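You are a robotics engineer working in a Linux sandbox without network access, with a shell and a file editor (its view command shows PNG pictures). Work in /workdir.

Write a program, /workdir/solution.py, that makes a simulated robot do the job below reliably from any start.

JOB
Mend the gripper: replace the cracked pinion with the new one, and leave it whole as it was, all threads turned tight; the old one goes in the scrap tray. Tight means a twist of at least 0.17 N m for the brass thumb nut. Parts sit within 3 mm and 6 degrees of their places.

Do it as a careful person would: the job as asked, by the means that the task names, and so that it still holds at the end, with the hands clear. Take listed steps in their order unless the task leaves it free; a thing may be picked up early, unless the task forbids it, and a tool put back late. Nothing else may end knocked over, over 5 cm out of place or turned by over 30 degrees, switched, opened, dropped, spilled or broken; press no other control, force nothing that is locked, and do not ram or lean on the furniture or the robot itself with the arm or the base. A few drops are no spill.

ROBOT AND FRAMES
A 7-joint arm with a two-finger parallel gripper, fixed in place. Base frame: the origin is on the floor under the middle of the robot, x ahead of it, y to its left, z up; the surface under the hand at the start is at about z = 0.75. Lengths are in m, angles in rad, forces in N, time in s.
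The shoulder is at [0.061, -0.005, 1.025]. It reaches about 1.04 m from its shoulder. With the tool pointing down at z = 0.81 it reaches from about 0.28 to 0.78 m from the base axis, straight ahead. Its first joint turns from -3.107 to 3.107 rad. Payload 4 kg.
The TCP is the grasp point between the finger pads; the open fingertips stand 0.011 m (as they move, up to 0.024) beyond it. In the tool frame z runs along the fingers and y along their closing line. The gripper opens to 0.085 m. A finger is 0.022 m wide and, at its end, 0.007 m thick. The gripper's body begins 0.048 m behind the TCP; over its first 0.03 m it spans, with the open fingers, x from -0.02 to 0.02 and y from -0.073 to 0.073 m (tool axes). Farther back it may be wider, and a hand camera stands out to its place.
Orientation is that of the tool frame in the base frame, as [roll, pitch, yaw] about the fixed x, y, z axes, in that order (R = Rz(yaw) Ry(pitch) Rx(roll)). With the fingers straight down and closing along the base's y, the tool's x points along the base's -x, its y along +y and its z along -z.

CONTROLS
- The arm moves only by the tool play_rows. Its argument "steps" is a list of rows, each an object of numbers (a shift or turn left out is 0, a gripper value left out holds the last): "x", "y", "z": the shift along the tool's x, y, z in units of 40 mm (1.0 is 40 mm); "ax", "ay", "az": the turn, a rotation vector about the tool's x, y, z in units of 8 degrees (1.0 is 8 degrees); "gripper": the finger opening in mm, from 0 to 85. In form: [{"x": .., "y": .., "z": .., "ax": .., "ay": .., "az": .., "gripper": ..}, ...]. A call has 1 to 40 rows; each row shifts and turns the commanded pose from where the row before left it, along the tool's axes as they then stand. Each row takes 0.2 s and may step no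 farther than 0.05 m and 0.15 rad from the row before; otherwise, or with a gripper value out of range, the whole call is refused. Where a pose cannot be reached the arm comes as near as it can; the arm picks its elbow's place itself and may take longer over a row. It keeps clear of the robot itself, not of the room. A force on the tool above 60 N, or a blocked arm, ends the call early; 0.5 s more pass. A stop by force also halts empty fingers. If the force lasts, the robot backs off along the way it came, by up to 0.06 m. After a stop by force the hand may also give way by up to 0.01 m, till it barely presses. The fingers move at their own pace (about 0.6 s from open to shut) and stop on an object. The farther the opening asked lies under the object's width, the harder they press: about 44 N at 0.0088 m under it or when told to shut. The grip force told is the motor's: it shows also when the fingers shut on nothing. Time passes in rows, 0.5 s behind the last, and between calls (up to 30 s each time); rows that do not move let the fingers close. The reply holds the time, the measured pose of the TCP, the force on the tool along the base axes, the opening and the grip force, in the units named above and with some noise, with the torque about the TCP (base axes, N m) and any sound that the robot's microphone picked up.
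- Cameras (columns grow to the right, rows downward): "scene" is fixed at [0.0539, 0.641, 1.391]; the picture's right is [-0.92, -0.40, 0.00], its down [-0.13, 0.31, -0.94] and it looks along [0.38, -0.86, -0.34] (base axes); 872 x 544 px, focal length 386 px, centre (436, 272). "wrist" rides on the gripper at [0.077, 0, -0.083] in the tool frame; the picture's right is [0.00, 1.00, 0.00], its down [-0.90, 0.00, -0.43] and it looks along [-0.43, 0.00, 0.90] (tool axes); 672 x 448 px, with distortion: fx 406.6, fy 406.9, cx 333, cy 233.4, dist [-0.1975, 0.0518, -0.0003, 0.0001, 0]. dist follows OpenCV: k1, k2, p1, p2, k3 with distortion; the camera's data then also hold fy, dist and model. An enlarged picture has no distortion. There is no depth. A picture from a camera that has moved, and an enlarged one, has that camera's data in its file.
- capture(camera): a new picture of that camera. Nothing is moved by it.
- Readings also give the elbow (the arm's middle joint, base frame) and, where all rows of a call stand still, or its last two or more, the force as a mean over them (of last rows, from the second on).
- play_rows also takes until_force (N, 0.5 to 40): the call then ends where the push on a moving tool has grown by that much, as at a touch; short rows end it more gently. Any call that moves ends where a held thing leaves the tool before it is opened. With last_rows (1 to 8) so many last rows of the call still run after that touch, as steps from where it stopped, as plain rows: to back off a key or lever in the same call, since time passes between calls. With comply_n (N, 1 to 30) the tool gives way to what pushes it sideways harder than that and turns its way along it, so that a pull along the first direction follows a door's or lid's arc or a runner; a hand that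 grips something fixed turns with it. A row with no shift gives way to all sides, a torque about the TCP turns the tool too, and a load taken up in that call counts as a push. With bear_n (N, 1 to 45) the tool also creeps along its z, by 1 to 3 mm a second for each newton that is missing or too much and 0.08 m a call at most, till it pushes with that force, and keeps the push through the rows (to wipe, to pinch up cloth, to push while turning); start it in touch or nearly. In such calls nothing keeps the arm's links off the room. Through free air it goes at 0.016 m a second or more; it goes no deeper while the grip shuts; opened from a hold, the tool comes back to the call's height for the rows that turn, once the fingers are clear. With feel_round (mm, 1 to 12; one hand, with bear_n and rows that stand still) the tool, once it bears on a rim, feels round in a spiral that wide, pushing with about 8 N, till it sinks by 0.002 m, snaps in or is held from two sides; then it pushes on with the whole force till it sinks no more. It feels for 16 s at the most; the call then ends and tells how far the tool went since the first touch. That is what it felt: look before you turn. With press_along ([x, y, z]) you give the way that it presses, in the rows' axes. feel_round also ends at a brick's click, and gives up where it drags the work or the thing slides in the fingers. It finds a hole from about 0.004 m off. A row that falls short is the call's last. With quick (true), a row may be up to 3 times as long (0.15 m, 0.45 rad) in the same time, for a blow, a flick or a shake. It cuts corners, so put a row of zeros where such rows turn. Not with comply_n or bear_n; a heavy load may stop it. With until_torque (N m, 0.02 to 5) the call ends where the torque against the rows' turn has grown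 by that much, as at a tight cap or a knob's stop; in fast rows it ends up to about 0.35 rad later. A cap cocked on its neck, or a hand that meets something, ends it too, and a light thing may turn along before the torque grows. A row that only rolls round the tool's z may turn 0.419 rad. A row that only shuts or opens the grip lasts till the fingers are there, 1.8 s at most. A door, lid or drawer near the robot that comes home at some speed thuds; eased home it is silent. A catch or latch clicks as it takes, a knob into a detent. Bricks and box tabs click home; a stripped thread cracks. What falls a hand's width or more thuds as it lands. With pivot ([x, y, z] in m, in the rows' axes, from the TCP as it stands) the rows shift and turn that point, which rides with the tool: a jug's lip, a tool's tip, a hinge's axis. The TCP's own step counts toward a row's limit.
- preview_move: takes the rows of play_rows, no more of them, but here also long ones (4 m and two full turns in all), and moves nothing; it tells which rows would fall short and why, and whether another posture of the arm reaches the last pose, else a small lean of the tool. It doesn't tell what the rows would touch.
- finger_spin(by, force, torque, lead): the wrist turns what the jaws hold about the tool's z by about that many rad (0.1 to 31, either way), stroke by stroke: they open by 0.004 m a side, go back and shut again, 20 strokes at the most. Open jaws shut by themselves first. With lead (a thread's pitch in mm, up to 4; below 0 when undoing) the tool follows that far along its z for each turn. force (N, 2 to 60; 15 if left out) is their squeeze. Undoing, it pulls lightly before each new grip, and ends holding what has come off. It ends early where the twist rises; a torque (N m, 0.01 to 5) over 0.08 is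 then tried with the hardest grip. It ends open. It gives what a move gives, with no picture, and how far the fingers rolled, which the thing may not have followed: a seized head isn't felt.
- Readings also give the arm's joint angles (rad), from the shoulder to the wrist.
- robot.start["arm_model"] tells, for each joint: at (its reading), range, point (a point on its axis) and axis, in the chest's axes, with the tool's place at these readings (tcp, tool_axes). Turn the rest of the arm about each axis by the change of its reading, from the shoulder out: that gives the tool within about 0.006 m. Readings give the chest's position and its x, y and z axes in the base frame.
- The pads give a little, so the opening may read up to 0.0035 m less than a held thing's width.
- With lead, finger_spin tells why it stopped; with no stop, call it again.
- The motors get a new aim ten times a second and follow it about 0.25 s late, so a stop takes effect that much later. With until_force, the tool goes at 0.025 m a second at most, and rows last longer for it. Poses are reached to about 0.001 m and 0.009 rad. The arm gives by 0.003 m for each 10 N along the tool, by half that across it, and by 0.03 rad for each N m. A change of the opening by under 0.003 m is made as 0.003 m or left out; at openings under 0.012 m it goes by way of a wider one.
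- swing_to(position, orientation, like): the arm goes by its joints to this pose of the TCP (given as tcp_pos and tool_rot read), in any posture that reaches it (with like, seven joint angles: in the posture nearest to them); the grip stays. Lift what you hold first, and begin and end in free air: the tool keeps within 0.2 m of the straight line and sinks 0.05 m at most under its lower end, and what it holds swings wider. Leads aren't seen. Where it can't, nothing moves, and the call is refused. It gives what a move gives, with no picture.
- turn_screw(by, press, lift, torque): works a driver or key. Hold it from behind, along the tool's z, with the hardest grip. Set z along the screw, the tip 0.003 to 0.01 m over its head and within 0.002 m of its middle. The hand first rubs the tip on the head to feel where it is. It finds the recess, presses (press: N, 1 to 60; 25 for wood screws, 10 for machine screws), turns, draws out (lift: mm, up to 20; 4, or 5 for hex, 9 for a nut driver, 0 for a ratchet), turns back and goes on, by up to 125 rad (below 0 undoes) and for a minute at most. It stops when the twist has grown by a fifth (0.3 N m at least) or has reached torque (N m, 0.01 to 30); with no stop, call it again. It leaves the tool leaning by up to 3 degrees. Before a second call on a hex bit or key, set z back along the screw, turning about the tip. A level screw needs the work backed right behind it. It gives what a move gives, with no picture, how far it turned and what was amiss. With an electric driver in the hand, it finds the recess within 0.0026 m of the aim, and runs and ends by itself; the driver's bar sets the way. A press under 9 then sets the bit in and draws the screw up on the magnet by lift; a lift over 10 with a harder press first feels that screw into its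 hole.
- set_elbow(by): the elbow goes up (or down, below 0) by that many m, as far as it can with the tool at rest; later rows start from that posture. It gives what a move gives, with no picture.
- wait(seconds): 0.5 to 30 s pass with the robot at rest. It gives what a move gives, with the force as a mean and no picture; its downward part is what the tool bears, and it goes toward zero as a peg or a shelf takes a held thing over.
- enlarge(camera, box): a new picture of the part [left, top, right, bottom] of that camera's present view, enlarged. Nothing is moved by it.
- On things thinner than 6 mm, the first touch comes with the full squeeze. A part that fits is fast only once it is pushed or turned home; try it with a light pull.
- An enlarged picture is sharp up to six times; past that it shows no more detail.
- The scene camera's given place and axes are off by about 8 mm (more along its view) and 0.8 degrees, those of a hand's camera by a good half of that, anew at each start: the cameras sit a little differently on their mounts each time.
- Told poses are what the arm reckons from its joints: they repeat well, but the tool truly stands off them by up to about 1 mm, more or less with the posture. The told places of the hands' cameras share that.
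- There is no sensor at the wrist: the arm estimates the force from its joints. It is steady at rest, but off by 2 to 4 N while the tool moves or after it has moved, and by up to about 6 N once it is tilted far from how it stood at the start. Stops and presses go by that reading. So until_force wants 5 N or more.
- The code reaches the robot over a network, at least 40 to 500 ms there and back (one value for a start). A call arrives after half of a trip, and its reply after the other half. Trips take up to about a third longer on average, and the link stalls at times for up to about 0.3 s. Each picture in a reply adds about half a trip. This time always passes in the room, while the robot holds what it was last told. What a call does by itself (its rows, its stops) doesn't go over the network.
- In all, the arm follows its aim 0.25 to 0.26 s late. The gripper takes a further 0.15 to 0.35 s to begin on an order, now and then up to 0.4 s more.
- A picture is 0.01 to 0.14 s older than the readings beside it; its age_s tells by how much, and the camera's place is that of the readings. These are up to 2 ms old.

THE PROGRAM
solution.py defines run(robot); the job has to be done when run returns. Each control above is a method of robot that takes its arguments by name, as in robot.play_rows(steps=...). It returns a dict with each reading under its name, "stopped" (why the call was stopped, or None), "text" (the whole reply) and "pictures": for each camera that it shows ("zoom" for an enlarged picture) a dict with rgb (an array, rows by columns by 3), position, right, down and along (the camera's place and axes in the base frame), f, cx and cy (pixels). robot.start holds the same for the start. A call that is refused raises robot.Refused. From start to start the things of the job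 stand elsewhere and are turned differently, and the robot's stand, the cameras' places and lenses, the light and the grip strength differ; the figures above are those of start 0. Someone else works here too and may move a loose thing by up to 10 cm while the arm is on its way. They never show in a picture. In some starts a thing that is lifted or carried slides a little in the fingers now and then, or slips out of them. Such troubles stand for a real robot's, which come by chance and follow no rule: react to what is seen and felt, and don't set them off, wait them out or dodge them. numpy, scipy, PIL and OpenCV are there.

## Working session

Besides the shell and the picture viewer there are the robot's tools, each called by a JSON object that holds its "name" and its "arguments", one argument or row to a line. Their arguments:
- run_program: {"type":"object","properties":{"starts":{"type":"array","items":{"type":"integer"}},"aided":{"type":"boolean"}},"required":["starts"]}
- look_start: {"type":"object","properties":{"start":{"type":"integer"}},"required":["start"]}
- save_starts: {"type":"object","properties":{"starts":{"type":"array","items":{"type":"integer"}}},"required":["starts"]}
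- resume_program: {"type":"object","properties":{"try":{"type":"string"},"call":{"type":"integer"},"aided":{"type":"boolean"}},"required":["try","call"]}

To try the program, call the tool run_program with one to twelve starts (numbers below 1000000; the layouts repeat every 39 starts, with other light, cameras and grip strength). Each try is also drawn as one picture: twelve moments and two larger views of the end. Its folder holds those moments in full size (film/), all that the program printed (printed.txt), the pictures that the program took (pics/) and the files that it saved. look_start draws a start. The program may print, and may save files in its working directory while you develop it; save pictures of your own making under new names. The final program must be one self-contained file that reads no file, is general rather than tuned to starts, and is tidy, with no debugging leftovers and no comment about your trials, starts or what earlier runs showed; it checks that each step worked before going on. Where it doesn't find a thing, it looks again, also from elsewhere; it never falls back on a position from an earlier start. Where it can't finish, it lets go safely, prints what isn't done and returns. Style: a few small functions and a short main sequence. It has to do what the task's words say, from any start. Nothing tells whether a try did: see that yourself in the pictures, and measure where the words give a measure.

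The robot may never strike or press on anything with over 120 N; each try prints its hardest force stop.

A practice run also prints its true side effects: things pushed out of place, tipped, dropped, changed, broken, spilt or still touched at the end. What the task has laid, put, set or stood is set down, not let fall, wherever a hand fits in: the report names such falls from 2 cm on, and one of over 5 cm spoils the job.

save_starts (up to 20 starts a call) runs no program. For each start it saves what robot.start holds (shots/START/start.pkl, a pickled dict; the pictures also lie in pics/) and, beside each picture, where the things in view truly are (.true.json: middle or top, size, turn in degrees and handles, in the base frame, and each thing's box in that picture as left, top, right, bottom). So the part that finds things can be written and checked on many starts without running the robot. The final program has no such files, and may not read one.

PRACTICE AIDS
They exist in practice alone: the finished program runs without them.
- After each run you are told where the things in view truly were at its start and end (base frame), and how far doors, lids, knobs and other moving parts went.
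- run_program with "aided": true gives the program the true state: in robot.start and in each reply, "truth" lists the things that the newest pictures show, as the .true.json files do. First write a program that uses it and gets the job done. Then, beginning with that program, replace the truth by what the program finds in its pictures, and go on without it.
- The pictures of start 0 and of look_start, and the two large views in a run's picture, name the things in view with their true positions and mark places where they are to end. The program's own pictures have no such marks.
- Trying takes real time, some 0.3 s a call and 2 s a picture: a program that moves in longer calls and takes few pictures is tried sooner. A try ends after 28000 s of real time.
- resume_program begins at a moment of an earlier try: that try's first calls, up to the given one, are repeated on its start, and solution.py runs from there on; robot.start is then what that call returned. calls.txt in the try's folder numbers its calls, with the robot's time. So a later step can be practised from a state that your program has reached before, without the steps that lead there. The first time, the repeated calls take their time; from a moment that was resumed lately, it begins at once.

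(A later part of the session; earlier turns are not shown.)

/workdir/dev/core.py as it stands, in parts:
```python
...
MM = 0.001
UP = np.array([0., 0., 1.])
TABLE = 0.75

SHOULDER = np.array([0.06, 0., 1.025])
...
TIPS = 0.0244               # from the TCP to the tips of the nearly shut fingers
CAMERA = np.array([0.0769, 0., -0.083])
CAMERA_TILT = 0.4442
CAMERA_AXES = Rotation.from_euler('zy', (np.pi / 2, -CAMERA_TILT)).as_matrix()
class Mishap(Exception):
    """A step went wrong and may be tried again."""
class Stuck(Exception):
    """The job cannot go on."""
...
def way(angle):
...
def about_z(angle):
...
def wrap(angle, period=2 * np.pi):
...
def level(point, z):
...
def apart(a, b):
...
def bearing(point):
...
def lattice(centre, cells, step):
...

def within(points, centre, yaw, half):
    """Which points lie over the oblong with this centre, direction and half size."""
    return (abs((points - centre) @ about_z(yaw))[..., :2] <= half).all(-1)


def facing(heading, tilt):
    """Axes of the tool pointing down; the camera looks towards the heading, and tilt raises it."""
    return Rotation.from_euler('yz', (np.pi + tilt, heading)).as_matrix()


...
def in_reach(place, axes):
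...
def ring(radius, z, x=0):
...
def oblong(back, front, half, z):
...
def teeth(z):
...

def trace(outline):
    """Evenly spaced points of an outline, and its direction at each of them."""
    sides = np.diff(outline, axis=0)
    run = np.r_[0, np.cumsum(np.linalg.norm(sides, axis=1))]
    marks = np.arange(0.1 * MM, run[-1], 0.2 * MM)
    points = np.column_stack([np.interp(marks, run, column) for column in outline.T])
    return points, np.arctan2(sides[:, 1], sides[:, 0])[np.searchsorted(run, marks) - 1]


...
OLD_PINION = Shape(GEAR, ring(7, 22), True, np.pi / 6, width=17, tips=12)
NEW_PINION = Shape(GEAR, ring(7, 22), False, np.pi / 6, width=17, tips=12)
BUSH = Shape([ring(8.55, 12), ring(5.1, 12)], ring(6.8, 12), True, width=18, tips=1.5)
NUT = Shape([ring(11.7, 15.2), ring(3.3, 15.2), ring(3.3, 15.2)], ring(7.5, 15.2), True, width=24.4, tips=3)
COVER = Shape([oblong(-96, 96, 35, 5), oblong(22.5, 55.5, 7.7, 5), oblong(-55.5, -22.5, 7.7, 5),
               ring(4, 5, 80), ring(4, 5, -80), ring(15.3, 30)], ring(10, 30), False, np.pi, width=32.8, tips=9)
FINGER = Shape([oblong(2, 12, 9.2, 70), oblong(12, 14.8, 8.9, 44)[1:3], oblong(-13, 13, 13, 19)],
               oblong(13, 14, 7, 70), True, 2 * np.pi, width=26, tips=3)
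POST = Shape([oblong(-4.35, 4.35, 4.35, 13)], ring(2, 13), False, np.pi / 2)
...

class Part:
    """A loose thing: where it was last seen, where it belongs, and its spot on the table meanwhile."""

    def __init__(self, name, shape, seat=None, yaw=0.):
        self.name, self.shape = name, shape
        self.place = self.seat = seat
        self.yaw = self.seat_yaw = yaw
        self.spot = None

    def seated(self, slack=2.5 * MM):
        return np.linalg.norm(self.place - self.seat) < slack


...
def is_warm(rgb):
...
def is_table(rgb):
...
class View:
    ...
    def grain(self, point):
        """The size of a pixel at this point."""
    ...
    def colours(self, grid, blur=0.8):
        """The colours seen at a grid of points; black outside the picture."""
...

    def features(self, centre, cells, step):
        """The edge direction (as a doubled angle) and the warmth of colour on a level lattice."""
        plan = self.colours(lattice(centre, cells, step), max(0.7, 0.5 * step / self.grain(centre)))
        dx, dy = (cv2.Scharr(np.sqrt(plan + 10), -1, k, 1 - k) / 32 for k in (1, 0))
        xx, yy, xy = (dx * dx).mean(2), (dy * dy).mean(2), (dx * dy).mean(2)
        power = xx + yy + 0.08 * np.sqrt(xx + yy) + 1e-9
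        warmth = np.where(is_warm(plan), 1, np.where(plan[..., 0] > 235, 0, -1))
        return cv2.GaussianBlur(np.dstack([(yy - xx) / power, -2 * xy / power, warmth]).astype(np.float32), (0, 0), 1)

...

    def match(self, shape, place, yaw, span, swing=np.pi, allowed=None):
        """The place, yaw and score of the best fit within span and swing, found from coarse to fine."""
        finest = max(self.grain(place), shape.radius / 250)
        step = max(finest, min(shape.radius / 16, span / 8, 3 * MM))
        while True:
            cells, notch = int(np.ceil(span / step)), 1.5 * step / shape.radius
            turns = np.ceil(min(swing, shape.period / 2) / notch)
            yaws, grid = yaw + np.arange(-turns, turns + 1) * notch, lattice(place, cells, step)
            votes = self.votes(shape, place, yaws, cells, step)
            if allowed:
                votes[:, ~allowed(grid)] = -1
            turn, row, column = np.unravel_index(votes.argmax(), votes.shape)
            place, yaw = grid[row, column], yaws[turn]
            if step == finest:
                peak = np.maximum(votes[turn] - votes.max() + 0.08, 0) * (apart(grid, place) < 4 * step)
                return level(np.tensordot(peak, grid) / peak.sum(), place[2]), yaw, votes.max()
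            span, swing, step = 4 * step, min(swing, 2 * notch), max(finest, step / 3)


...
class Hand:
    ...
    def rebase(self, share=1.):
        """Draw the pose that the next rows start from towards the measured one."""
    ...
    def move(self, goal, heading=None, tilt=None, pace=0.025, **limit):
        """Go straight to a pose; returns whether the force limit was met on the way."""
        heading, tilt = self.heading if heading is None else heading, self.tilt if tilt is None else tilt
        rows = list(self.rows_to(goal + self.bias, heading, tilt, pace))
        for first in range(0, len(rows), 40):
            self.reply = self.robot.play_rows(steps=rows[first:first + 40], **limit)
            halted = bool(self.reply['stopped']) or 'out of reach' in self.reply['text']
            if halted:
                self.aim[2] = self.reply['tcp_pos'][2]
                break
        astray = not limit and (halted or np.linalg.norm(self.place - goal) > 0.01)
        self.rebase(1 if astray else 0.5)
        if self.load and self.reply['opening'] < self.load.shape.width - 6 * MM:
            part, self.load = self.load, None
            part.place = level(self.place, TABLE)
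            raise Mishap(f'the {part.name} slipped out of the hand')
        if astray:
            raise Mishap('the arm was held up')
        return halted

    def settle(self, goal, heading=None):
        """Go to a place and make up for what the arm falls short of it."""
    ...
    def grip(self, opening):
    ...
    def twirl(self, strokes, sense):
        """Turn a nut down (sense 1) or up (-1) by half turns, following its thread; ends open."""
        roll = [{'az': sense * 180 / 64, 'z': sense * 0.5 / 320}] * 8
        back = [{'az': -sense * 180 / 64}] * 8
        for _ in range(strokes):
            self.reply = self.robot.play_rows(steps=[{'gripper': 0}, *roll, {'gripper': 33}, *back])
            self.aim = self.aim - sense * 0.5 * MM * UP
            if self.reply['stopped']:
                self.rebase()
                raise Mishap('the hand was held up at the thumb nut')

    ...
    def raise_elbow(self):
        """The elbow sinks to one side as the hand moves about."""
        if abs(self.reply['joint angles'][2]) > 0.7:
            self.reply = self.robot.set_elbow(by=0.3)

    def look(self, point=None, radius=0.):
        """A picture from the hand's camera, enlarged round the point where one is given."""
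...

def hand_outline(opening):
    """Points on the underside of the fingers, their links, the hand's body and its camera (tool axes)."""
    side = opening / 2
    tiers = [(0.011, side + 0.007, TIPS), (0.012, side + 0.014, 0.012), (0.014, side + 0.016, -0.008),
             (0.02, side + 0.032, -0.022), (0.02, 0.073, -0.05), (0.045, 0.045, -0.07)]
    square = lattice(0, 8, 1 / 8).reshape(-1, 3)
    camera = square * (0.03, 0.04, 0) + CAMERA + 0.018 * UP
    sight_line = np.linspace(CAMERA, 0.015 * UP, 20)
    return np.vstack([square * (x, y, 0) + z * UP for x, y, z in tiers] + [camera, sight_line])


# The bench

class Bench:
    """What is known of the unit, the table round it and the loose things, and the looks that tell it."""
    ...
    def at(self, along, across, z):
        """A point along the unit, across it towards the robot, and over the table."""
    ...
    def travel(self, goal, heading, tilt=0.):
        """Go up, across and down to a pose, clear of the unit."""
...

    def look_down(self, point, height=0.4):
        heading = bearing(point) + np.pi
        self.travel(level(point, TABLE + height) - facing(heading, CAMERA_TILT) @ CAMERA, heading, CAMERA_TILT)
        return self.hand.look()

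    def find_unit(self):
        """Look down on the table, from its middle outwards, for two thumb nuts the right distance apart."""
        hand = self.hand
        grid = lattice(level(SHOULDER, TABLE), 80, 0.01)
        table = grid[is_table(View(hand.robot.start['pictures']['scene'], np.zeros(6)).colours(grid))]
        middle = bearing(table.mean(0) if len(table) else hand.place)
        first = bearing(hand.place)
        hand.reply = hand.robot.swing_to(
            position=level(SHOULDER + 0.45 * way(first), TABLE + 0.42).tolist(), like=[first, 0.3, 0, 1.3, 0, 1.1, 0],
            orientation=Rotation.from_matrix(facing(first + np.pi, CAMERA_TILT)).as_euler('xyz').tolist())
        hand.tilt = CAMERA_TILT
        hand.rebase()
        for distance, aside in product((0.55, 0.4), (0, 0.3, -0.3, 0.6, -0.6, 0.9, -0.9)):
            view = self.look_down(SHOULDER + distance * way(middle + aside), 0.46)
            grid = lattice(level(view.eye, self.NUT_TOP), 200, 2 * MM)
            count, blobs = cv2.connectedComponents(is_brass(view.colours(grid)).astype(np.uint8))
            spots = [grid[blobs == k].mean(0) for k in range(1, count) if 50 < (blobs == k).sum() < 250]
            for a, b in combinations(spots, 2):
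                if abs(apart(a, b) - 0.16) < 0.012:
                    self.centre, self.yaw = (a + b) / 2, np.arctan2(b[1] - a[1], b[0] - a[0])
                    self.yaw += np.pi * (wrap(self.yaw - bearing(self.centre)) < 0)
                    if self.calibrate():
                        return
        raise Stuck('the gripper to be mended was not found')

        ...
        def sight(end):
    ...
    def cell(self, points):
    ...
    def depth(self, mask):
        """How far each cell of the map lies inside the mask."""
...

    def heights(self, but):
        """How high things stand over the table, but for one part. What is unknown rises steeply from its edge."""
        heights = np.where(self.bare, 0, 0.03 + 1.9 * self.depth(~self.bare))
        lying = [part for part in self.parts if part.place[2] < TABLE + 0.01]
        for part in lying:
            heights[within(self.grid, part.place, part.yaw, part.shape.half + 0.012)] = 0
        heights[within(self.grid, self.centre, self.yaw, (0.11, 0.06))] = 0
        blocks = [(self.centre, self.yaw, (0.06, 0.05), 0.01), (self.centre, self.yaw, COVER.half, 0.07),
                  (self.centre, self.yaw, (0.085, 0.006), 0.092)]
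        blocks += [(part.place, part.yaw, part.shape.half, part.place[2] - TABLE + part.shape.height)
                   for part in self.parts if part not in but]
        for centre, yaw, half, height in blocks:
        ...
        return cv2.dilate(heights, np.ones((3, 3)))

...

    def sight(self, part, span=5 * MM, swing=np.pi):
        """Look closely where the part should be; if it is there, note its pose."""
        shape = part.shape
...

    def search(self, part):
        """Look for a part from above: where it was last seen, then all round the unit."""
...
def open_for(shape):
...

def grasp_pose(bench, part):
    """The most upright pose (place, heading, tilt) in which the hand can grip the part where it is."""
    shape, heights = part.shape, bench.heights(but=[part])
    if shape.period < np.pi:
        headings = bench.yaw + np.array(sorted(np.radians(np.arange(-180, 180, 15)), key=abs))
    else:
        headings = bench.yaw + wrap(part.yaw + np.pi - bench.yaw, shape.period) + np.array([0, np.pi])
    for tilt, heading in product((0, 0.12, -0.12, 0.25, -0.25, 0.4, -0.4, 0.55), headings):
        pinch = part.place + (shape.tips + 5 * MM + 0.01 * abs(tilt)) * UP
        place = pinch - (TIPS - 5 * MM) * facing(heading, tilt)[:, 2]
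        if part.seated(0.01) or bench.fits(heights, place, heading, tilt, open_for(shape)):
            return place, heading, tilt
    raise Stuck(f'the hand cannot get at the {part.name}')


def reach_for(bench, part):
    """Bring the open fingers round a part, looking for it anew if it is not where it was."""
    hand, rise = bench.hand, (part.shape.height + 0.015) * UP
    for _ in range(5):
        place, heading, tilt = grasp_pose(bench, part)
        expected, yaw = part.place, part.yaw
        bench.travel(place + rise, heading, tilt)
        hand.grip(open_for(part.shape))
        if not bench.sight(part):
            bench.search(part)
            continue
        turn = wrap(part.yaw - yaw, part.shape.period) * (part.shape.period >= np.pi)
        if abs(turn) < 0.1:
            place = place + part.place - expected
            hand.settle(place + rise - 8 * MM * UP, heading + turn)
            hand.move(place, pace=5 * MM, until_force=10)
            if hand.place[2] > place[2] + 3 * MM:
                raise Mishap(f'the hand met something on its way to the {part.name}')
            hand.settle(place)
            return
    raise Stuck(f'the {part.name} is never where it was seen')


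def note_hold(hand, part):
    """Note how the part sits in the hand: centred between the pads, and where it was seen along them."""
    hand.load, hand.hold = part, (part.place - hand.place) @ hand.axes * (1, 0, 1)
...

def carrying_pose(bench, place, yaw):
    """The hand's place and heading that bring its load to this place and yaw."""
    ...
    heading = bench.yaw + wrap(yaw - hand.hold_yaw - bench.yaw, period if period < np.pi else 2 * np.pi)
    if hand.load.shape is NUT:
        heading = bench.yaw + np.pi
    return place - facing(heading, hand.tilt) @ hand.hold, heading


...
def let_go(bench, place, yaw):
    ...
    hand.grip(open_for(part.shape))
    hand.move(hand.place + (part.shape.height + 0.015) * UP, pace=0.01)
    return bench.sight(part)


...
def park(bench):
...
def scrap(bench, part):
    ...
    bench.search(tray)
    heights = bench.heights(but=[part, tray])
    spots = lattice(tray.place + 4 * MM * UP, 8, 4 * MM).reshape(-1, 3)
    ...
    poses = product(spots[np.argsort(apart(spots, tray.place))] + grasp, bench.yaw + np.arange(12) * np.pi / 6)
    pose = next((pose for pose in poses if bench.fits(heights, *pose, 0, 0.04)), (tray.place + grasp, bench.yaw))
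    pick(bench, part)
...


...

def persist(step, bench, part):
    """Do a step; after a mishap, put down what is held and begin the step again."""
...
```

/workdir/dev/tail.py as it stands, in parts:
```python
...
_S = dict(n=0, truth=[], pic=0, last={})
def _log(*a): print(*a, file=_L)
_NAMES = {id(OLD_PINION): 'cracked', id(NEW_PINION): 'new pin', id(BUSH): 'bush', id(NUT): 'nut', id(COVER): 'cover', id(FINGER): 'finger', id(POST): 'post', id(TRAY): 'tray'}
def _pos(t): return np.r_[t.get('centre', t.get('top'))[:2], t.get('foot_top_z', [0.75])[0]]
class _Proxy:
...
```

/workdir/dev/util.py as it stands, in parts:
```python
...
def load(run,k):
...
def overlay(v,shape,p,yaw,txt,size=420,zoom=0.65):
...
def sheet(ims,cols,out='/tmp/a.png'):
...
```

View /workdir/runs/016_start0/film.png

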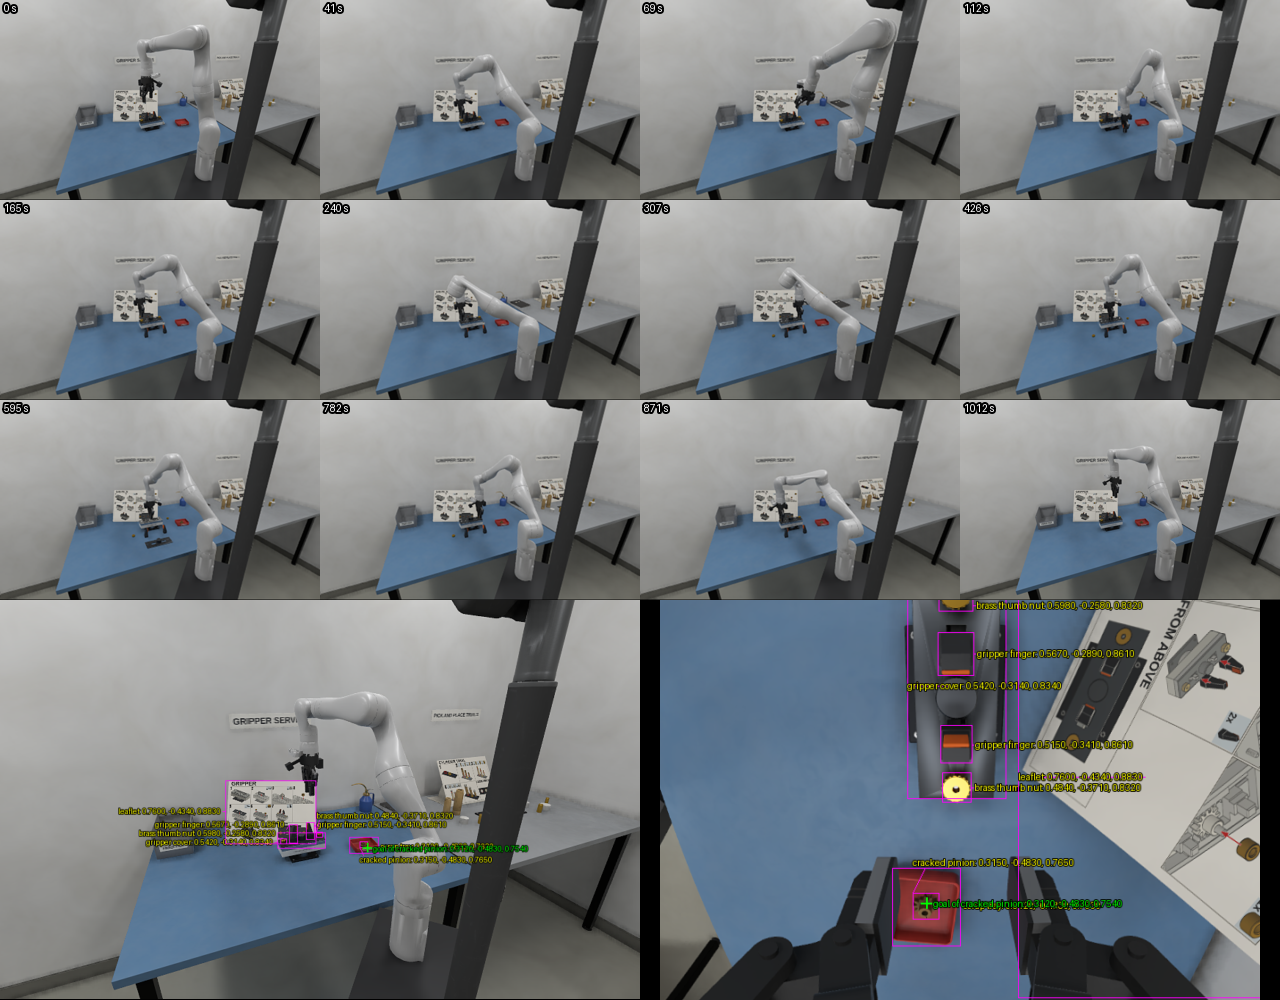

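```bash
cd /workdir && cat >> dev/util.py <<'E'
def matches(run,name,span=None):
    out=[];k=0
    for l in open(f'/workdir/runs/{run}/log.txt'):
        m=re.search(r' pic (\d+)',l)
        if m: k=int(m[1])
        m=re.match(r' +match (.*) score ([-\d.]+) \[(.*?)\] ([-\d.]+) moved \[(.*?)\] span (\d+)',l)
        if m and name in m[1] and (span is None or int(m[6])==span):
            p=np.array(m[3].split(),float)*MM; mv=np.r_[np.array(m[5].split(),float),0]*MM
            out.append((k,float(m[2]),p,np.radians(float(m[4])),p-mv))
    return out
E
cat > dev/t5.py <<'E'
from util import *
ims=[]
for run,name,shape,idx in [('016_start36','cracked',OLD_PINION,0),('016_start0','cracked',OLD_PINION,0),('016_start0','cracked',OLD_PINION,1),('016_start0','new',NEW_PINION,0),('016_start0','new',NEW_PINION,1),('016_start37','new',NEW_PINION,2)]:
    k,s,p,y,p0=matches(run,name,5)[idx]
    ims.append(overlay(load(run,k),shape,p,y,f'{run} {k} {s}'))
sheet(ims,3)
E
cd dev && python3 t5.py
```

```text
(no output)
```

View /tmp/a.png

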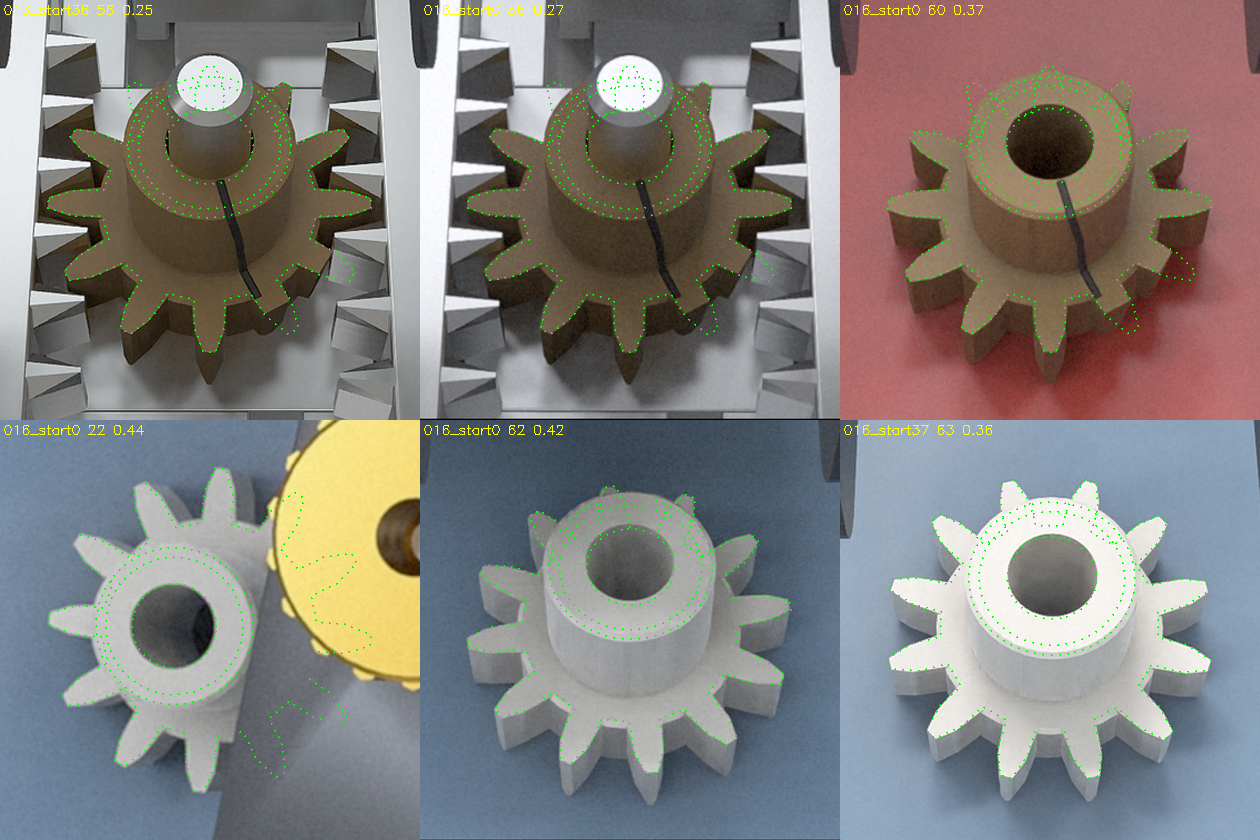

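```bash
cd /workdir/dev && sed -i 's|finest = max(self.grain(place), shape.radius / 250)|finest = max(self.grain(place), shape.radius / 250, FINE[0])|; s|^TABLE = 0.75|TABLE = 0.75\nFINE = [0.2 * MM, 0.08]|; s|+ 0.08 \* np.sqrt(xx + yy)|+ FINE[1] * np.sqrt(xx + yy)|' core.py && cat > t6.py <<'E'
from util import *
import core
runs=['016_start%d'%s for s in (0,1,2,16,36,37)]
data=[]
for name,shape,span in [('cracked',OLD_PINION,5),('new',NEW_PINION,5),('new',NEW_PINION,4),('cracked',OLD_PINION,4),('bush',BUSH,5)]:
    data.append((name,span,shape,[(load(r,k),p,y,p0) for r in runs for k,s,p,y,p0 in matches(r,name,span)[:2]]))
for fine in [(0.05,0.08),(0.2,0.08),(0.2,0.04),(0.3,0.08)]:
    core.FINE[:]=fine[0]*MM,fine[1]; print(fine)
    for name,span,shape,D in data:
        R=[v.match(shape,p0,y,5*MM) for v,p,y,p0 in D]
        F=[v.match(shape,p0+(0.012,0.012,0),y,5*MM)[2] for v,p,y,p0 in D]
        print('  ',name,span,[int(100*r[2]) for r in R],'false',int(100*max(F)),'d %.2f'%np.median([apart(r[0],d[1])*1000 for r,d in zip(R,D)]))
E
python3 t6.py
```

```text
(0.05, 0.08)
   cracked 5 [27, 37, 29, 41, 28, 38, 27, 36, 25, 13, 30, 40] false 5 d 0.04
   new 5 [44, 42, 46, 53, 41, 48, 60, 50, 58, 41, 32] false 9 d 0.04
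   new 4 [21, 22, 22, 21, 26, 24, 24, 25, 24, 25] false 9 d 0.04
   cracked 4 [0, 14, 4, 22, 7, 22, 3, 17, 6, 22] false 8 d 0.09
   bush 5 [90, 90, 90, 92, 89, 90, 88, 90, 85, 84, 91, 71] false -16 d 0.04
(0.2, 0.08)
   cracked 5 [29, 41, 31, 44, 30, 42, 29, 41, 26, 13, 32, 44] false 7 d 0.04
   new 5 [44, 47, 46, 56, 41, 52, 60, 53, 58, 41, 35] false 9 d 0.05
   new 4 [21, 22, 24, 22, 27, 25, 25, 25, 26, 26] false 9 d 0.10
   cracked 4 [0, 12, 4, 22, 7, 22, 5, 17, 6, 23] false 8 d 0.12
   bush 5 [87, 88, 88, 91, 86, 88, 86, 89, 83, 83, 88, 71] false -13 d 0.03
(0.2, 0.04)
   cracked 5 [32, 44, 35, 48, 34, 46, 32, 44, 29, 15, 35, 48] false 8 d 0.05
   new 5 [46, 50, 50, 61, 44, 56, 64, 57, 62, 44, 39] false 10 d 0.05
   new 4 [23, 24, 27, 24, 29, 27, 27, 27, 28, 28] false 11 d 0.13
   cracked 4 [0, 14, 6, 25, 9, 24, 7, 18, 8, 25] false 9 d 0.12
   bush 5 [90, 91, 91, 94, 90, 92, 89, 93, 87, 87, 91, 74] false -12 d 0.03
(0.3, 0.08)
   cracked 5 [29, 42, 31, 44, 31, 43, 30, 42, 27, 15, 31, 45] false 8 d 0.06
   new 5 [44, 48, 44, 57, 41, 54, 58, 55, 58, 40, 36] false 9 d 0.04
   new 4 [21, 23, 26, 21, 28, 25, 25, 27, 28, 26] false 10 d 0.22
   cracked 4 [2, 13, 6, 22, 8, 22, 7, 17, 7, 24] false 7 d 0.21
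   bush 5 [87, 89, 87, 90, 86, 89, 86, 90, 84, 84, 88, 70] false -11 d 0.07
```

```bash
cd /workdir && grep -n "tilt [1-9][0-9]" runs/014_start*/log.txt | head; grep -n " pic " runs/014_start32/log.txt | tail -12 | cut -c1-80; ls runs/007_start0/pics | head -80 | tr '\n' ' '
```

```text
runs/014_start32/log.txt:295:      truth brass thumb nut [724.  50. 824.] -156.0 tilt 90
305:235 capture pic 44 
307:236 enlarge pic 45 [260.0, 170.0, 372.0, 244.0]
310:238 capture pic 46 
312:239 enlarge pic 47 [399.0, 90.0, 511.0, 165.0]
315:241 capture pic 48 
317:242 enlarge pic 49 [114.0, 225.0, 226.0, 299.0]
320:244 capture pic 50 
322:245 enlarge pic 51 [101.0, 83.0, 213.0, 158.0]
325:247 capture pic 52 
327:248 enlarge pic 53 [484.0, 60.0, 596.0, 135.0]
330:250 capture pic 54 
333:252 capture pic 55 
000_scene.json 000_scene.png 000_wrist.json 000_wrist.png 003_zoom.json 003_zoom.png 007_zoom.json 007_zoom.png 010_zoom.json 010_zoom.png 020_zoom.json 020_zoom.png 028_zoom.json 028_zoom.png 033_zoom.json 033_zoom.png 037_zoom.json 037_zoom.png 040_zoom.json 040_zoom.png 049_zoom.json 049_zoom.png 058_zoom.json 058_zoom.png 064_zoom.json 064_zoom.png 067_zoom.json 067_zoom.png 071_zoom.json 071_zoom.png 
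```

```bash
cd /workdir/dev && cat > t5.py <<'E'
from util import *
ims=[]
for k in (41,42,43,44):
    v=load('014_start32',k); ims.append(overlay(v,NUT,np.array([.724,.05,.828]),0,str(k),300,0.9))
for run,name,shape,idx in [('016_start0','nut',NUT,0),('016_start0','nut',NUT,1),('016_start0','bush',BUSH,0),('016_start0','bush',BUSH,1),('016_start0','finger',FINGER,1),('016_start0','post',POST,0),('016_start0','cover',COVER,1),('016_start0','cover',COVER,3)]:
    k,s,p,y,p0=matches(run,name,5)[idx]
    ims.append(overlay(load(run,k),shape,p,y,f'{run} {k} {s}',300,0.9))
sheet(ims,4)
E
python3 t5.py
```

```text
(no output)
```

View /tmp/a.png

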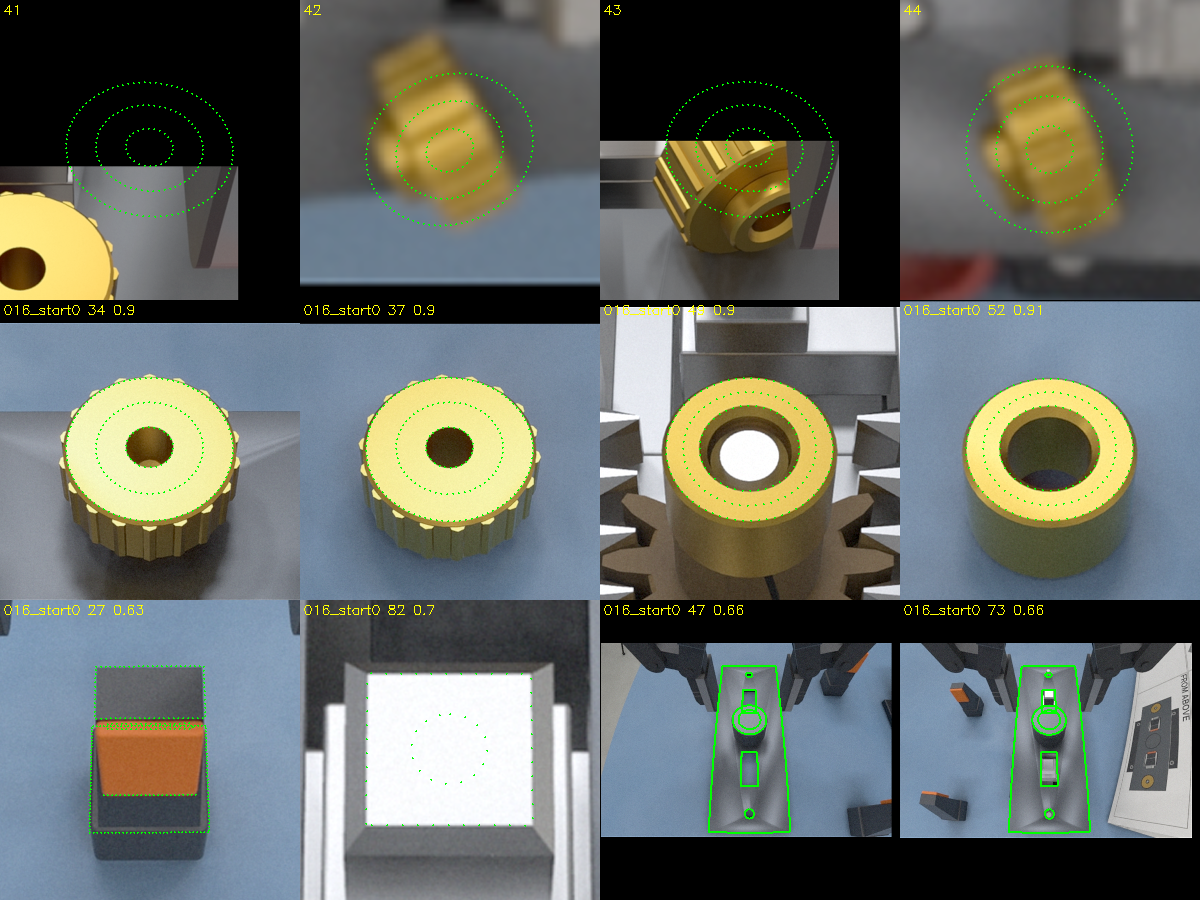

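```bash
cd /workdir && cat > dev/ed.py <<'E'
class Ed:
    def __init__(s,f='/workdir/dev/core.py'): s.f=f; s.s=open(f).read()
    def rep(s,a,b):
        assert s.s.count(a)==1,(s.s.count(a),a)
        s.s=s.s.replace(a,b)
    def between(s,a,b,new):
        i=s.s.index(a); j=s.s.index(b,i) if b else len(s.s)
        s.s=s.s[:i]+new+s.s[j:]
    def save(s): open(s.f,'w').write(s.s)
E
cp dev/core.py dev/core_016.py; cd dev; python3 - <<'E'
from ed import Ed
e=Ed(); rep,between=e.rep,e.between
rep('\nFINE = [0.2 * MM, 0.08]','')
rep('FINE[0]','0.15 * MM'); rep('FINE[1]','0.05')
between('def within(','def facing','''def within(points, centre, yaw, half):
    """Which points lie in the box, or over the oblong, with this centre, direction and half size."""
    return (abs((points - centre) @ about_z(yaw))[..., :len(half)] <= half).all(-1)


''')
between('def trace(','class Part','''def prism(outline, height):
    return np.vstack([outline, outline + height * MM * UP])


def trace(outline):
    """Evenly spaced points of an outline, and its direction at each of them."""
    sides = np.diff(outline, axis=0)
    run = np.r_[0, np.cumsum(np.linalg.norm(sides, axis=1))]
    marks = np.arange(0.1 * MM, run[-1], 0.2 * MM)
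    points = np.column_stack([np.interp(marks, run, column) for column in outline.T])
    return points, np.arctan2(sides[:, 1], sides[:, 0])[np.searchsorted(run, marks) - 1]


class Shape:
    """How a kind of part is built, how it looks and how it is gripped.

    solids are its convex pieces; face runs over a surface whose colour is warm (brass, brown, orange,
    red) or not; the part looks the same after a turn by period; it is width wide where the fingertips
    stand tips above its foot.
    """

    def __init__(self, solids, outlines, face, warm, period=0., width=0, tips=0):
        edges, slopes = zip(*map(trace, outlines))
        face = trace(face)[0]
        self.points = np.vstack([*edges, face])
        self.weights = np.vstack([way(2 * slope) / len(slope) / len(slopes) for slope in slopes]
                                 + [np.tile(-0.4 * UP / len(face), (len(face), 1))])
        corners = np.vstack(solids)
        self.half, self.height, self.radius = abs(corners[:, :2]).max(0), corners[:, 2].max(), apart(corners, 0).max()
        self.solids, self.warm, self.period, self.width, self.tips = solids, warm, period, width * MM, tips * MM


GEAR = [prism(ring(17, 0), 10), prism(ring(8.5, 10), 12)], [ring(8, 22), ring(4.3, 22), teeth(10), teeth(10)], ring(7, 22)
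OLD_PINION = Shape(*GEAR, True, np.pi / 6, width=17, tips=12)
NEW_PINION = Shape(*GEAR, False, np.pi / 6, width=17, tips=12)
BUSH = Shape([prism(ring(9, 0), 12)], [ring(8.55, 12), ring(5.1, 12)], ring(6.8, 12), True, width=18, tips=1.5)
NUT = Shape([prism(ring(6.5, 0), 4), prism(ring(12.2, 4), 11.2)],
            [ring(11.7, 15.2), ring(3.3, 15.2)], ring(7.5, 15.2), True, width=24.4, tips=3)
COVER = Shape([prism(oblong(-96, 96, 35, 0), 5), prism(ring(16.4, 5), 25)],
              [oblong(-96, 96, 35, 5), oblong(22.5, 55.5, 7.7, 5), oblong(-55.5, -22.5, 7.7, 5),
               ring(4, 5, 80), ring(4, 5, -80), ring(15.3, 30)], ring(10, 30), False, np.pi, width=32.8, tips=9)
FINGER = Shape([prism(oblong(-13, 13, 13, 0), 19), prism(oblong(2, 12, 9.2, 19), 51), prism(oblong(12, 14.8, 8.9, 44), 26)],
               [oblong(2, 12, 9.2, 70), oblong(12, 14.8, 8.9, 44)[1:3], oblong(-13, 13, 13, 19)],
               oblong(13, 14, 7, 70), True, 2 * np.pi, width=26, tips=3)
POST = Shape([prism(oblong(-5.5, 5.5, 5.5, 0), 13)], [oblong(-4.35, 4.35, 4.35, 13)], ring(2, 13), False, np.pi / 2)
TRAY = Shape([prism(oblong(-54.5, 54.5, 42, 0), 26)], [oblong(-54, 54, 41.5, 26)], oblong(-44, 44, 32, 26), True, np.pi)

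# What stays of the unit: its foot, stand and body, and the studs, posts and axle
FRAME = [prism(oblong(-60, 60, 50, 0), 10), prism(oblong(-60, 60, 35, 0), 28), prism(oblong(-96, 96, 35, 28), 41),
         *[prism(ring(5, 69, x), 22) for x in (-80, -38, 0, 38, 80)]]


''')
between('    def features(','    def match(','''    def features(self, centre, cells, step, warm):
        """On a level lattice: the edge direction as a doubled angle, and where the colour is wrong."""
        plan = self.colours(lattice(centre, cells, step), max(0.7, 0.5 * step / self.grain(centre)))
        dx, dy = (cv2.Scharr(np.sqrt(plan + 10), -1, k, 1 - k) / 32 for k in (1, 0))
        xx, yy, xy = (dx * dx).mean(2), (dy * dy).mean(2), (dx * dy).mean(2)
        power = xx + yy + 0.05 * np.sqrt(xx + yy) + 1e-9
        wrong = (is_warm(plan) != warm) & (plan[..., 0] < 235)
        shown = cv2.erode(plan.max(2), np.ones((9, 9)))[..., None] > 0
        return cv2.GaussianBlur(shown * np.dstack([(yy - xx) / power, -2 * xy / power, wrong]).astype(np.float32), (0, 0), 1)

    def votes(self, shape, centre, yaws, cells, step):
        """How well the shape fits at each yaw and lattice point, 1 at best."""
        votes = np.zeros((len(yaws), 2 * cells + 1, 2 * cells + 1))
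        rim = int(shape.radius / step) + 4
        for height in np.unique(shape.points[:, 2]):
            features = self.features(centre + height * UP, cells + rim, step, shape.warm)
            layer = shape.points[:, 2] == height
            for vote, yaw in zip(votes, yaws):
                x, y, _ = np.rint(about_z(yaw) @ shape.points[layer].T / step).astype(int) + rim
                stencil = np.zeros((2 * rim + 1, 2 * rim + 1, 3), np.float32)
                np.add.at(stencil, (y, x), shape.weights[layer] @ about_z(2 * yaw).T)
                vote += cv2.matchTemplate(features, stencil, cv2.TM_CCORR)
        return votes

''')
between("        astray = not limit","        if astray:",'''        slipped = self.load and (self.reply['opening'] < self.load.shape.width - 6 * MM or 'thud' in self.reply['text'])
        astray = not limit and (halted or np.linalg.norm(self.place - goal) > 0.01)
        self.rebase(1 if astray or slipped else 0.5 if abs(self.reply['contact_force'][2]) < 5 else 0)
        if slipped:
            part, self.load = self.load, None
            part.place, part.fallen = level(self.place, TABLE), True
            raise Mishap(f'the {part.name} slipped out of the hand')
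''')
between("        roll = [{'az'","            self.aim = self.aim - sense",'''        rows = [{'gripper': 0}, *[{'az': sense * 180 / 64}] * 8,
                {'gripper': 33}, {'z': sense * 0.5 / 40}, *[{'az': -sense * 180 / 64}] * 8]
        for _ in range(strokes):
            self.reply = self.robot.play_rows(steps=rows)
''')
rep("        self.spot = None\n","        self.spot, self.fallen = None, False\n")
rep("abs(self.reply['joint angles'][2]) > 0.7","abs(self.reply['joint angles'][2]) > 0.65")
between('def hand_outline','# The bench','''def hand_outline(opening):
    """Points on the fingers, their links, the hand's body and its camera (tool axes)."""
    side = opening / 2
    depths = -0.11, -0.07, -0.05, -0.022, -0.008, 0.012, TIPS
    across = 0.045, 0.045, 0.02, 0.02, 0.014, 0.012, 0.011
    outer = 0.045, 0.073, 0.073, side + 0.032, side + 0.016, side + 0.014, side + 0.007
    inner = 0, 0, 0, side, side, side, side
    points = [(x * np.interp(z, depths, across), hand * y, z) for z in np.arange(TIPS, -0.11, -5 * MM)
              for x, hand in product((-1, -0.5, 0, 0.5, 1), (-1, 1))
              for y in np.linspace(np.interp(z, depths, inner), np.interp(z, depths, outer), 4)]
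    return np.vstack([points, lattice(0, 4, 1 / 4).reshape(-1, 3) * (0.03, 0.04, 0) + CAMERA + 0.018 * UP])


''')
between('    def look_down','    def find_unit','''    def look_from(self, point, heading, tilt, distance):
        self.travel(point - facing(heading, tilt) @ (CAMERA + distance * CAMERA_AXES[:, 2]), heading, tilt)

    def look_down(self, point, distance=0.4):
        """A picture from above; near the robot it is taken aslant, which keeps the arm unfolded."""
        tilt = np.interp(apart(point, SHOULDER), (0.3, 0.6), (0, CAMERA_TILT))
        self.look_from(level(point, TABLE), bearing(point) + np.pi, tilt, distance)
        return self.hand.look()

''')
between('    def heights(self','    def sight(self','''    def obstacles(self, but=()):
        """Boxes round the known things, and a height map of the unknown ones, taken to rise steeply."""
        things = [(FRAME, self.centre, self.yaw)] + [(part.shape.solids, part.place, part.yaw) for part in self.parts if part not in but]
        boxes = [(place + about_z(yaw) @ (solid.min(0) + solid.max(0)) / 2, yaw, np.ptp(solid, axis=0) / 2)
                 for solids, place, yaw in things for solid in solids]
        known = self.bare | within(self.grid, self.centre, self.yaw, (0.115, 0.065))
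        for part in self.parts:
            known |= within(self.grid, part.place, part.yaw, part.shape.half + 0.012)
        return boxes, np.where(known, 0, 0.03 + 1.9 * self.depth(~known))

    def fits(self, obstacles, place, heading, tilt, opening):
        """Whether the hand can come down, and then along its fingers, to this pose."""
        (boxes, heights), axes = obstacles, facing(heading, tilt)
        if not in_reach(place, axes) or abs(wrap(heading - bearing(place))) < 0.4:
            return False
        path = [place - back * axes[:, 2] + up * UP for back, up in ((0, 0), (0.02, 0), (0.04, 0), (0.04, 0.03))]
        points = np.array(path)[:, None] + hand_outline(opening) @ axes.T
        return (np.all(points[..., 2] > TABLE + heights[self.cell(points)])
                and not any(within(points, centre, yaw, half + (2 * MM, 2 * MM, 0)).any() for centre, yaw, half in boxes))

    def reserve(self, part):
        """Choose a roomy spot near the part's seat, and see that the table is still bare there."""
        for _ in range(6):
            boxes, heights = obstacles = self.obstacles()
            room = self.depth((heights == 0) & ~np.any([within(self.grid, *box[:2], box[2][:2]) for box in boxes], 0))
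            spots, stretch = self.grid[::5, ::5].reshape(-1, 3), (part.shape.half[0] - part.shape.half[1]) * way(self.yaw)
            roomy = np.min([room[self.cell(spots + k * stretch)] for k in (-1, 0, 1)], 0) > part.shape.half[1] + 0.057
            spots = spots[roomy & (abs(apart(spots, SHOULDER) - 0.52) < 0.16)]
            behind = (spots - self.centre) @ way(self.yaw - np.pi / 2) > 0.02
            part.spot = next((spot for spot in spots[np.argsort(apart(spots, part.seat) + 0.1 * behind)] if all(
                self.fits(obstacles, spot + 0.026 * UP, self.yaw + turn, 0, 0.06) for turn in (0, np.pi))), None)
            if part.spot is None:
                break
            view = self.look_down(part.spot - 0.04 * way(bearing(part.spot)))
            patch = within(self.grid, part.spot, self.yaw, part.shape.half + 0.025)
            self.bare[patch] = is_table(view.colours(self.grid, 2))[patch]
            if self.bare[patch].mean() > 0.99:
                self.bare[patch] = True
                return
        raise Stuck(f'there is no room on the table for the {part.name}')

''')
between('def grasp_pose','def carrying_pose','''def grasp_pose(bench, part):
    """The most upright pose (place, heading, tilt) in which the hand can grip the part where it is."""
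    shape, obstacles = part.shape, bench.obstacles(but=[part])
    if shape.period < np.pi:
        headings = bench.yaw + np.array(sorted(np.radians(np.arange(-180, 180, 15)), key=abs))
    else:
        headings = bench.yaw + wrap(part.yaw + np.pi - bench.yaw, shape.period) + np.array([0, np.pi])
    top = part.place + shape.height * UP
    for tilt, heading in product((0, 0.12, -0.12, 0.25, -0.25, 0.4, -0.4, 0.55, -0.55, 0.7, 0.85), headings):
        pinch = part.place + (shape.tips + 5 * MM + 0.01 * abs(tilt)) * UP
        place = pinch - (TIPS - 5 * MM) * facing(heading, tilt)[:, 2]
        sight_line = np.linspace(top, place + facing(heading, tilt) @ (CAMERA - 0.04 * UP), 40)
        if part.seated(0.01) or (not any(within(sight_line, *box).any() for box in obstacles[0])
                                 and bench.fits(obstacles, place, heading, tilt, open_for(shape))):
            return place, heading, tilt
    raise Stuck(f'the hand cannot get at the {part.name}')


def close_in(hand, place, heading, back):
    """Go along the fingers to a place, from this far back."""
    hand.settle(place - back * hand.axes[:, 2], heading)
    if hand.move(place, pace=5 * MM, until_force=10) and np.linalg.norm(hand.place - place) > 3 * MM:
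        hand.move(place - back * hand.axes[:, 2])
        raise Mishap('the hand met something on its way')
    hand.settle(place)


def reach_for(bench, part):
    """Bring the open fingers round a part, looking for it anew if it is not where it was."""
    hand, back = bench.hand, part.shape.height + 0.015
    for _ in range(5):
        place, heading, tilt = grasp_pose(bench, part)
        expected, yaw = part.place, part.yaw
        hand.grip(open_for(part.shape))
        bench.travel(place - back * facing(heading, tilt)[:, 2], heading, tilt)
        if not bench.sight(part):
            bench.search(part)
            continue
        turn = wrap(part.yaw - yaw, part.shape.period) * (part.shape.period >= np.pi)
        if abs(turn) < 0.1:
            return close_in(hand, place + part.place - expected, heading + turn, back - 8 * MM)
    raise Stuck(f'the {part.name} is never where it was seen')


def note_hold(hand, part):
    """Note how the part sits in the hand: centred between the pads, and where it was seen along them."""
    hand.load, hand.hold = part, (part.place - hand.place) @ hand.axes * (1, 0, 1)
    hand.hold_yaw = part.yaw - hand.heading


''')
rep('''    if hand.load.shape is NUT:
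        heading = bench.yaw + np.pi
''','''    if hand.load.shape is NUT and place[2] > TABLE:
        heading = bench.yaw + np.pi
''')
rep("    hand.move(hand.place + (part.shape.height + 0.015) * UP, pace=0.01)","    hand.move(hand.place - (part.shape.height + 0.015) * hand.axes[:, 2], pace=0.01)")
rep("heights = bench.heights(but=[part, tray])","obstacles = bench.obstacles(but=[part, tray])")
rep("bench.fits(heights, *pose, 0, 0.04)","bench.fits(obstacles, *pose, 0, 0.04)")
between('def persist','def run','''def rescue(bench, part):
    raise Stuck('no rescue')


def persist(step, bench, part):
    """Do a step; after a mishap, put down what is held or stand up what fell, and begin the step again."""
    for _ in range(8):
        try:
            if bench.hand.load:
                park(bench)
            if part.fallen:
                rescue(bench, part)
            return step(bench, part)
        except Mishap as mishap:
            print(f'Trying again: {mishap}.')
    raise Stuck(f'it went wrong too often with the {part.name}')


''')
e.save()
E
cat > drop.py <<'E'

# ---- practice: drop each carried part once, at a random moment ----
_rng = np.random.default_rng(int(abs(_time.time() * 1e6)) % 2 ** 31)
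_D = dict(k=None, lost=set(), n=0)
_pg = _Proxy.__getattr__
def _dg(s, name):
    f = _pg(s, name)
    if name != 'play_rows': return f
    def call(**kw):
        h, rows = _S['hand'], kw['steps']
        if _D['k'] is not None and h.load and 'gripper' not in rows[0] and kw.get('until_force') != 10:
            if _D['k'] < len(rows):
                k = _D['k']; _D['k'] = None
                rows = [dict(r) for r in rows[:k + 4]] + [{}] * 2
                rows[k]['gripper'] = h.load.shape.width * 1000 + 3.5
                _log('## DROP', h.load.name)
                f(**dict(kw, steps=rows)); return f(steps=[{'gripper': 0}])
            _D['k'] -= len(rows)
        return f(**kw)
    return call
_Proxy.__getattr__ = _dg
_persist = persist
def persist(step, bench, part):
    if part in _D['lost']: return
    _D['k'] = int(_rng.integers(0, 60 if part.shape is NUT and _D.get('on') else 30))
    if part is bench.old: _D['on'] = True
    try: _persist(step, bench, part)
    except _Lost: _D['lost'].add(part)
    _D['k'] = None
class _Lost(Exception): pass
print = lambda *a, **k: __import__('builtins').print(*a, **k) if k or 'Trying' not in a[0] else None
E
cat > drop_truth.py <<'E'
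def rescue(bench, part):
    hand = bench.hand; hand.grip(0.085); where = part.place
    wide = bench.look_down(where)
    def true():
        T = [t for t in _S['truth'] if _NAMES[id(part.shape)] in t['name'] and all(apart(_pos(t), o.place) > 0.004 for o in bench.parts if o is not part and o.shape is part.shape)]
        return min(T, key=lambda t: apart(_pos(t), where)) if T else None
    t = true(); views = []
    if t is None: _log('## RESULT', part.name, 'unseen'); raise _Lost
    for turn in 0, -1.9, 1.9:
        c = np.array(t['centre']); bench.look_from(c, bearing(c) + np.pi + turn, 0, 0.3)
        views.append(hand.look().picture)
        views.append(hand.look(c, max(part.shape.radius, part.shape.height / 2) + 0.025).picture)
    _D['n'] += 1
    _pk.dump(dict(name=part.name, where=where, wide=wide.picture, views=views, mount=hand.mount, truth=t, centre=bench.centre, yaw=bench.yaw, bare=bench.bare,
                  parts=[(p.name, p.place, p.yaw, p is part) for p in bench.parts]), open('drop%d.pkl' % _D['n'], 'wb'))
    _log('## RESULT', part.name, 'from', (where - bench.centre) @ about_z(bench.yaw) * 1000, 'to', (_pos(t) - bench.centre) @ about_z(bench.yaw) * 1000, 'tilt', t['tilt'])
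    part.place, part.fallen = _pos(t) - hand.bias, False
    part.yaw = part.yaw + wrap(np.radians(t['yaw']) - part.yaw, np.pi)
    if t['tilt'] > 8: raise _Lost
E
cd ..; cat dev/core.py dev/tail.py dev/drop.py dev/drop_truth.py > solution.py; python3 -c "import solution"
```

```text
(no output)
```

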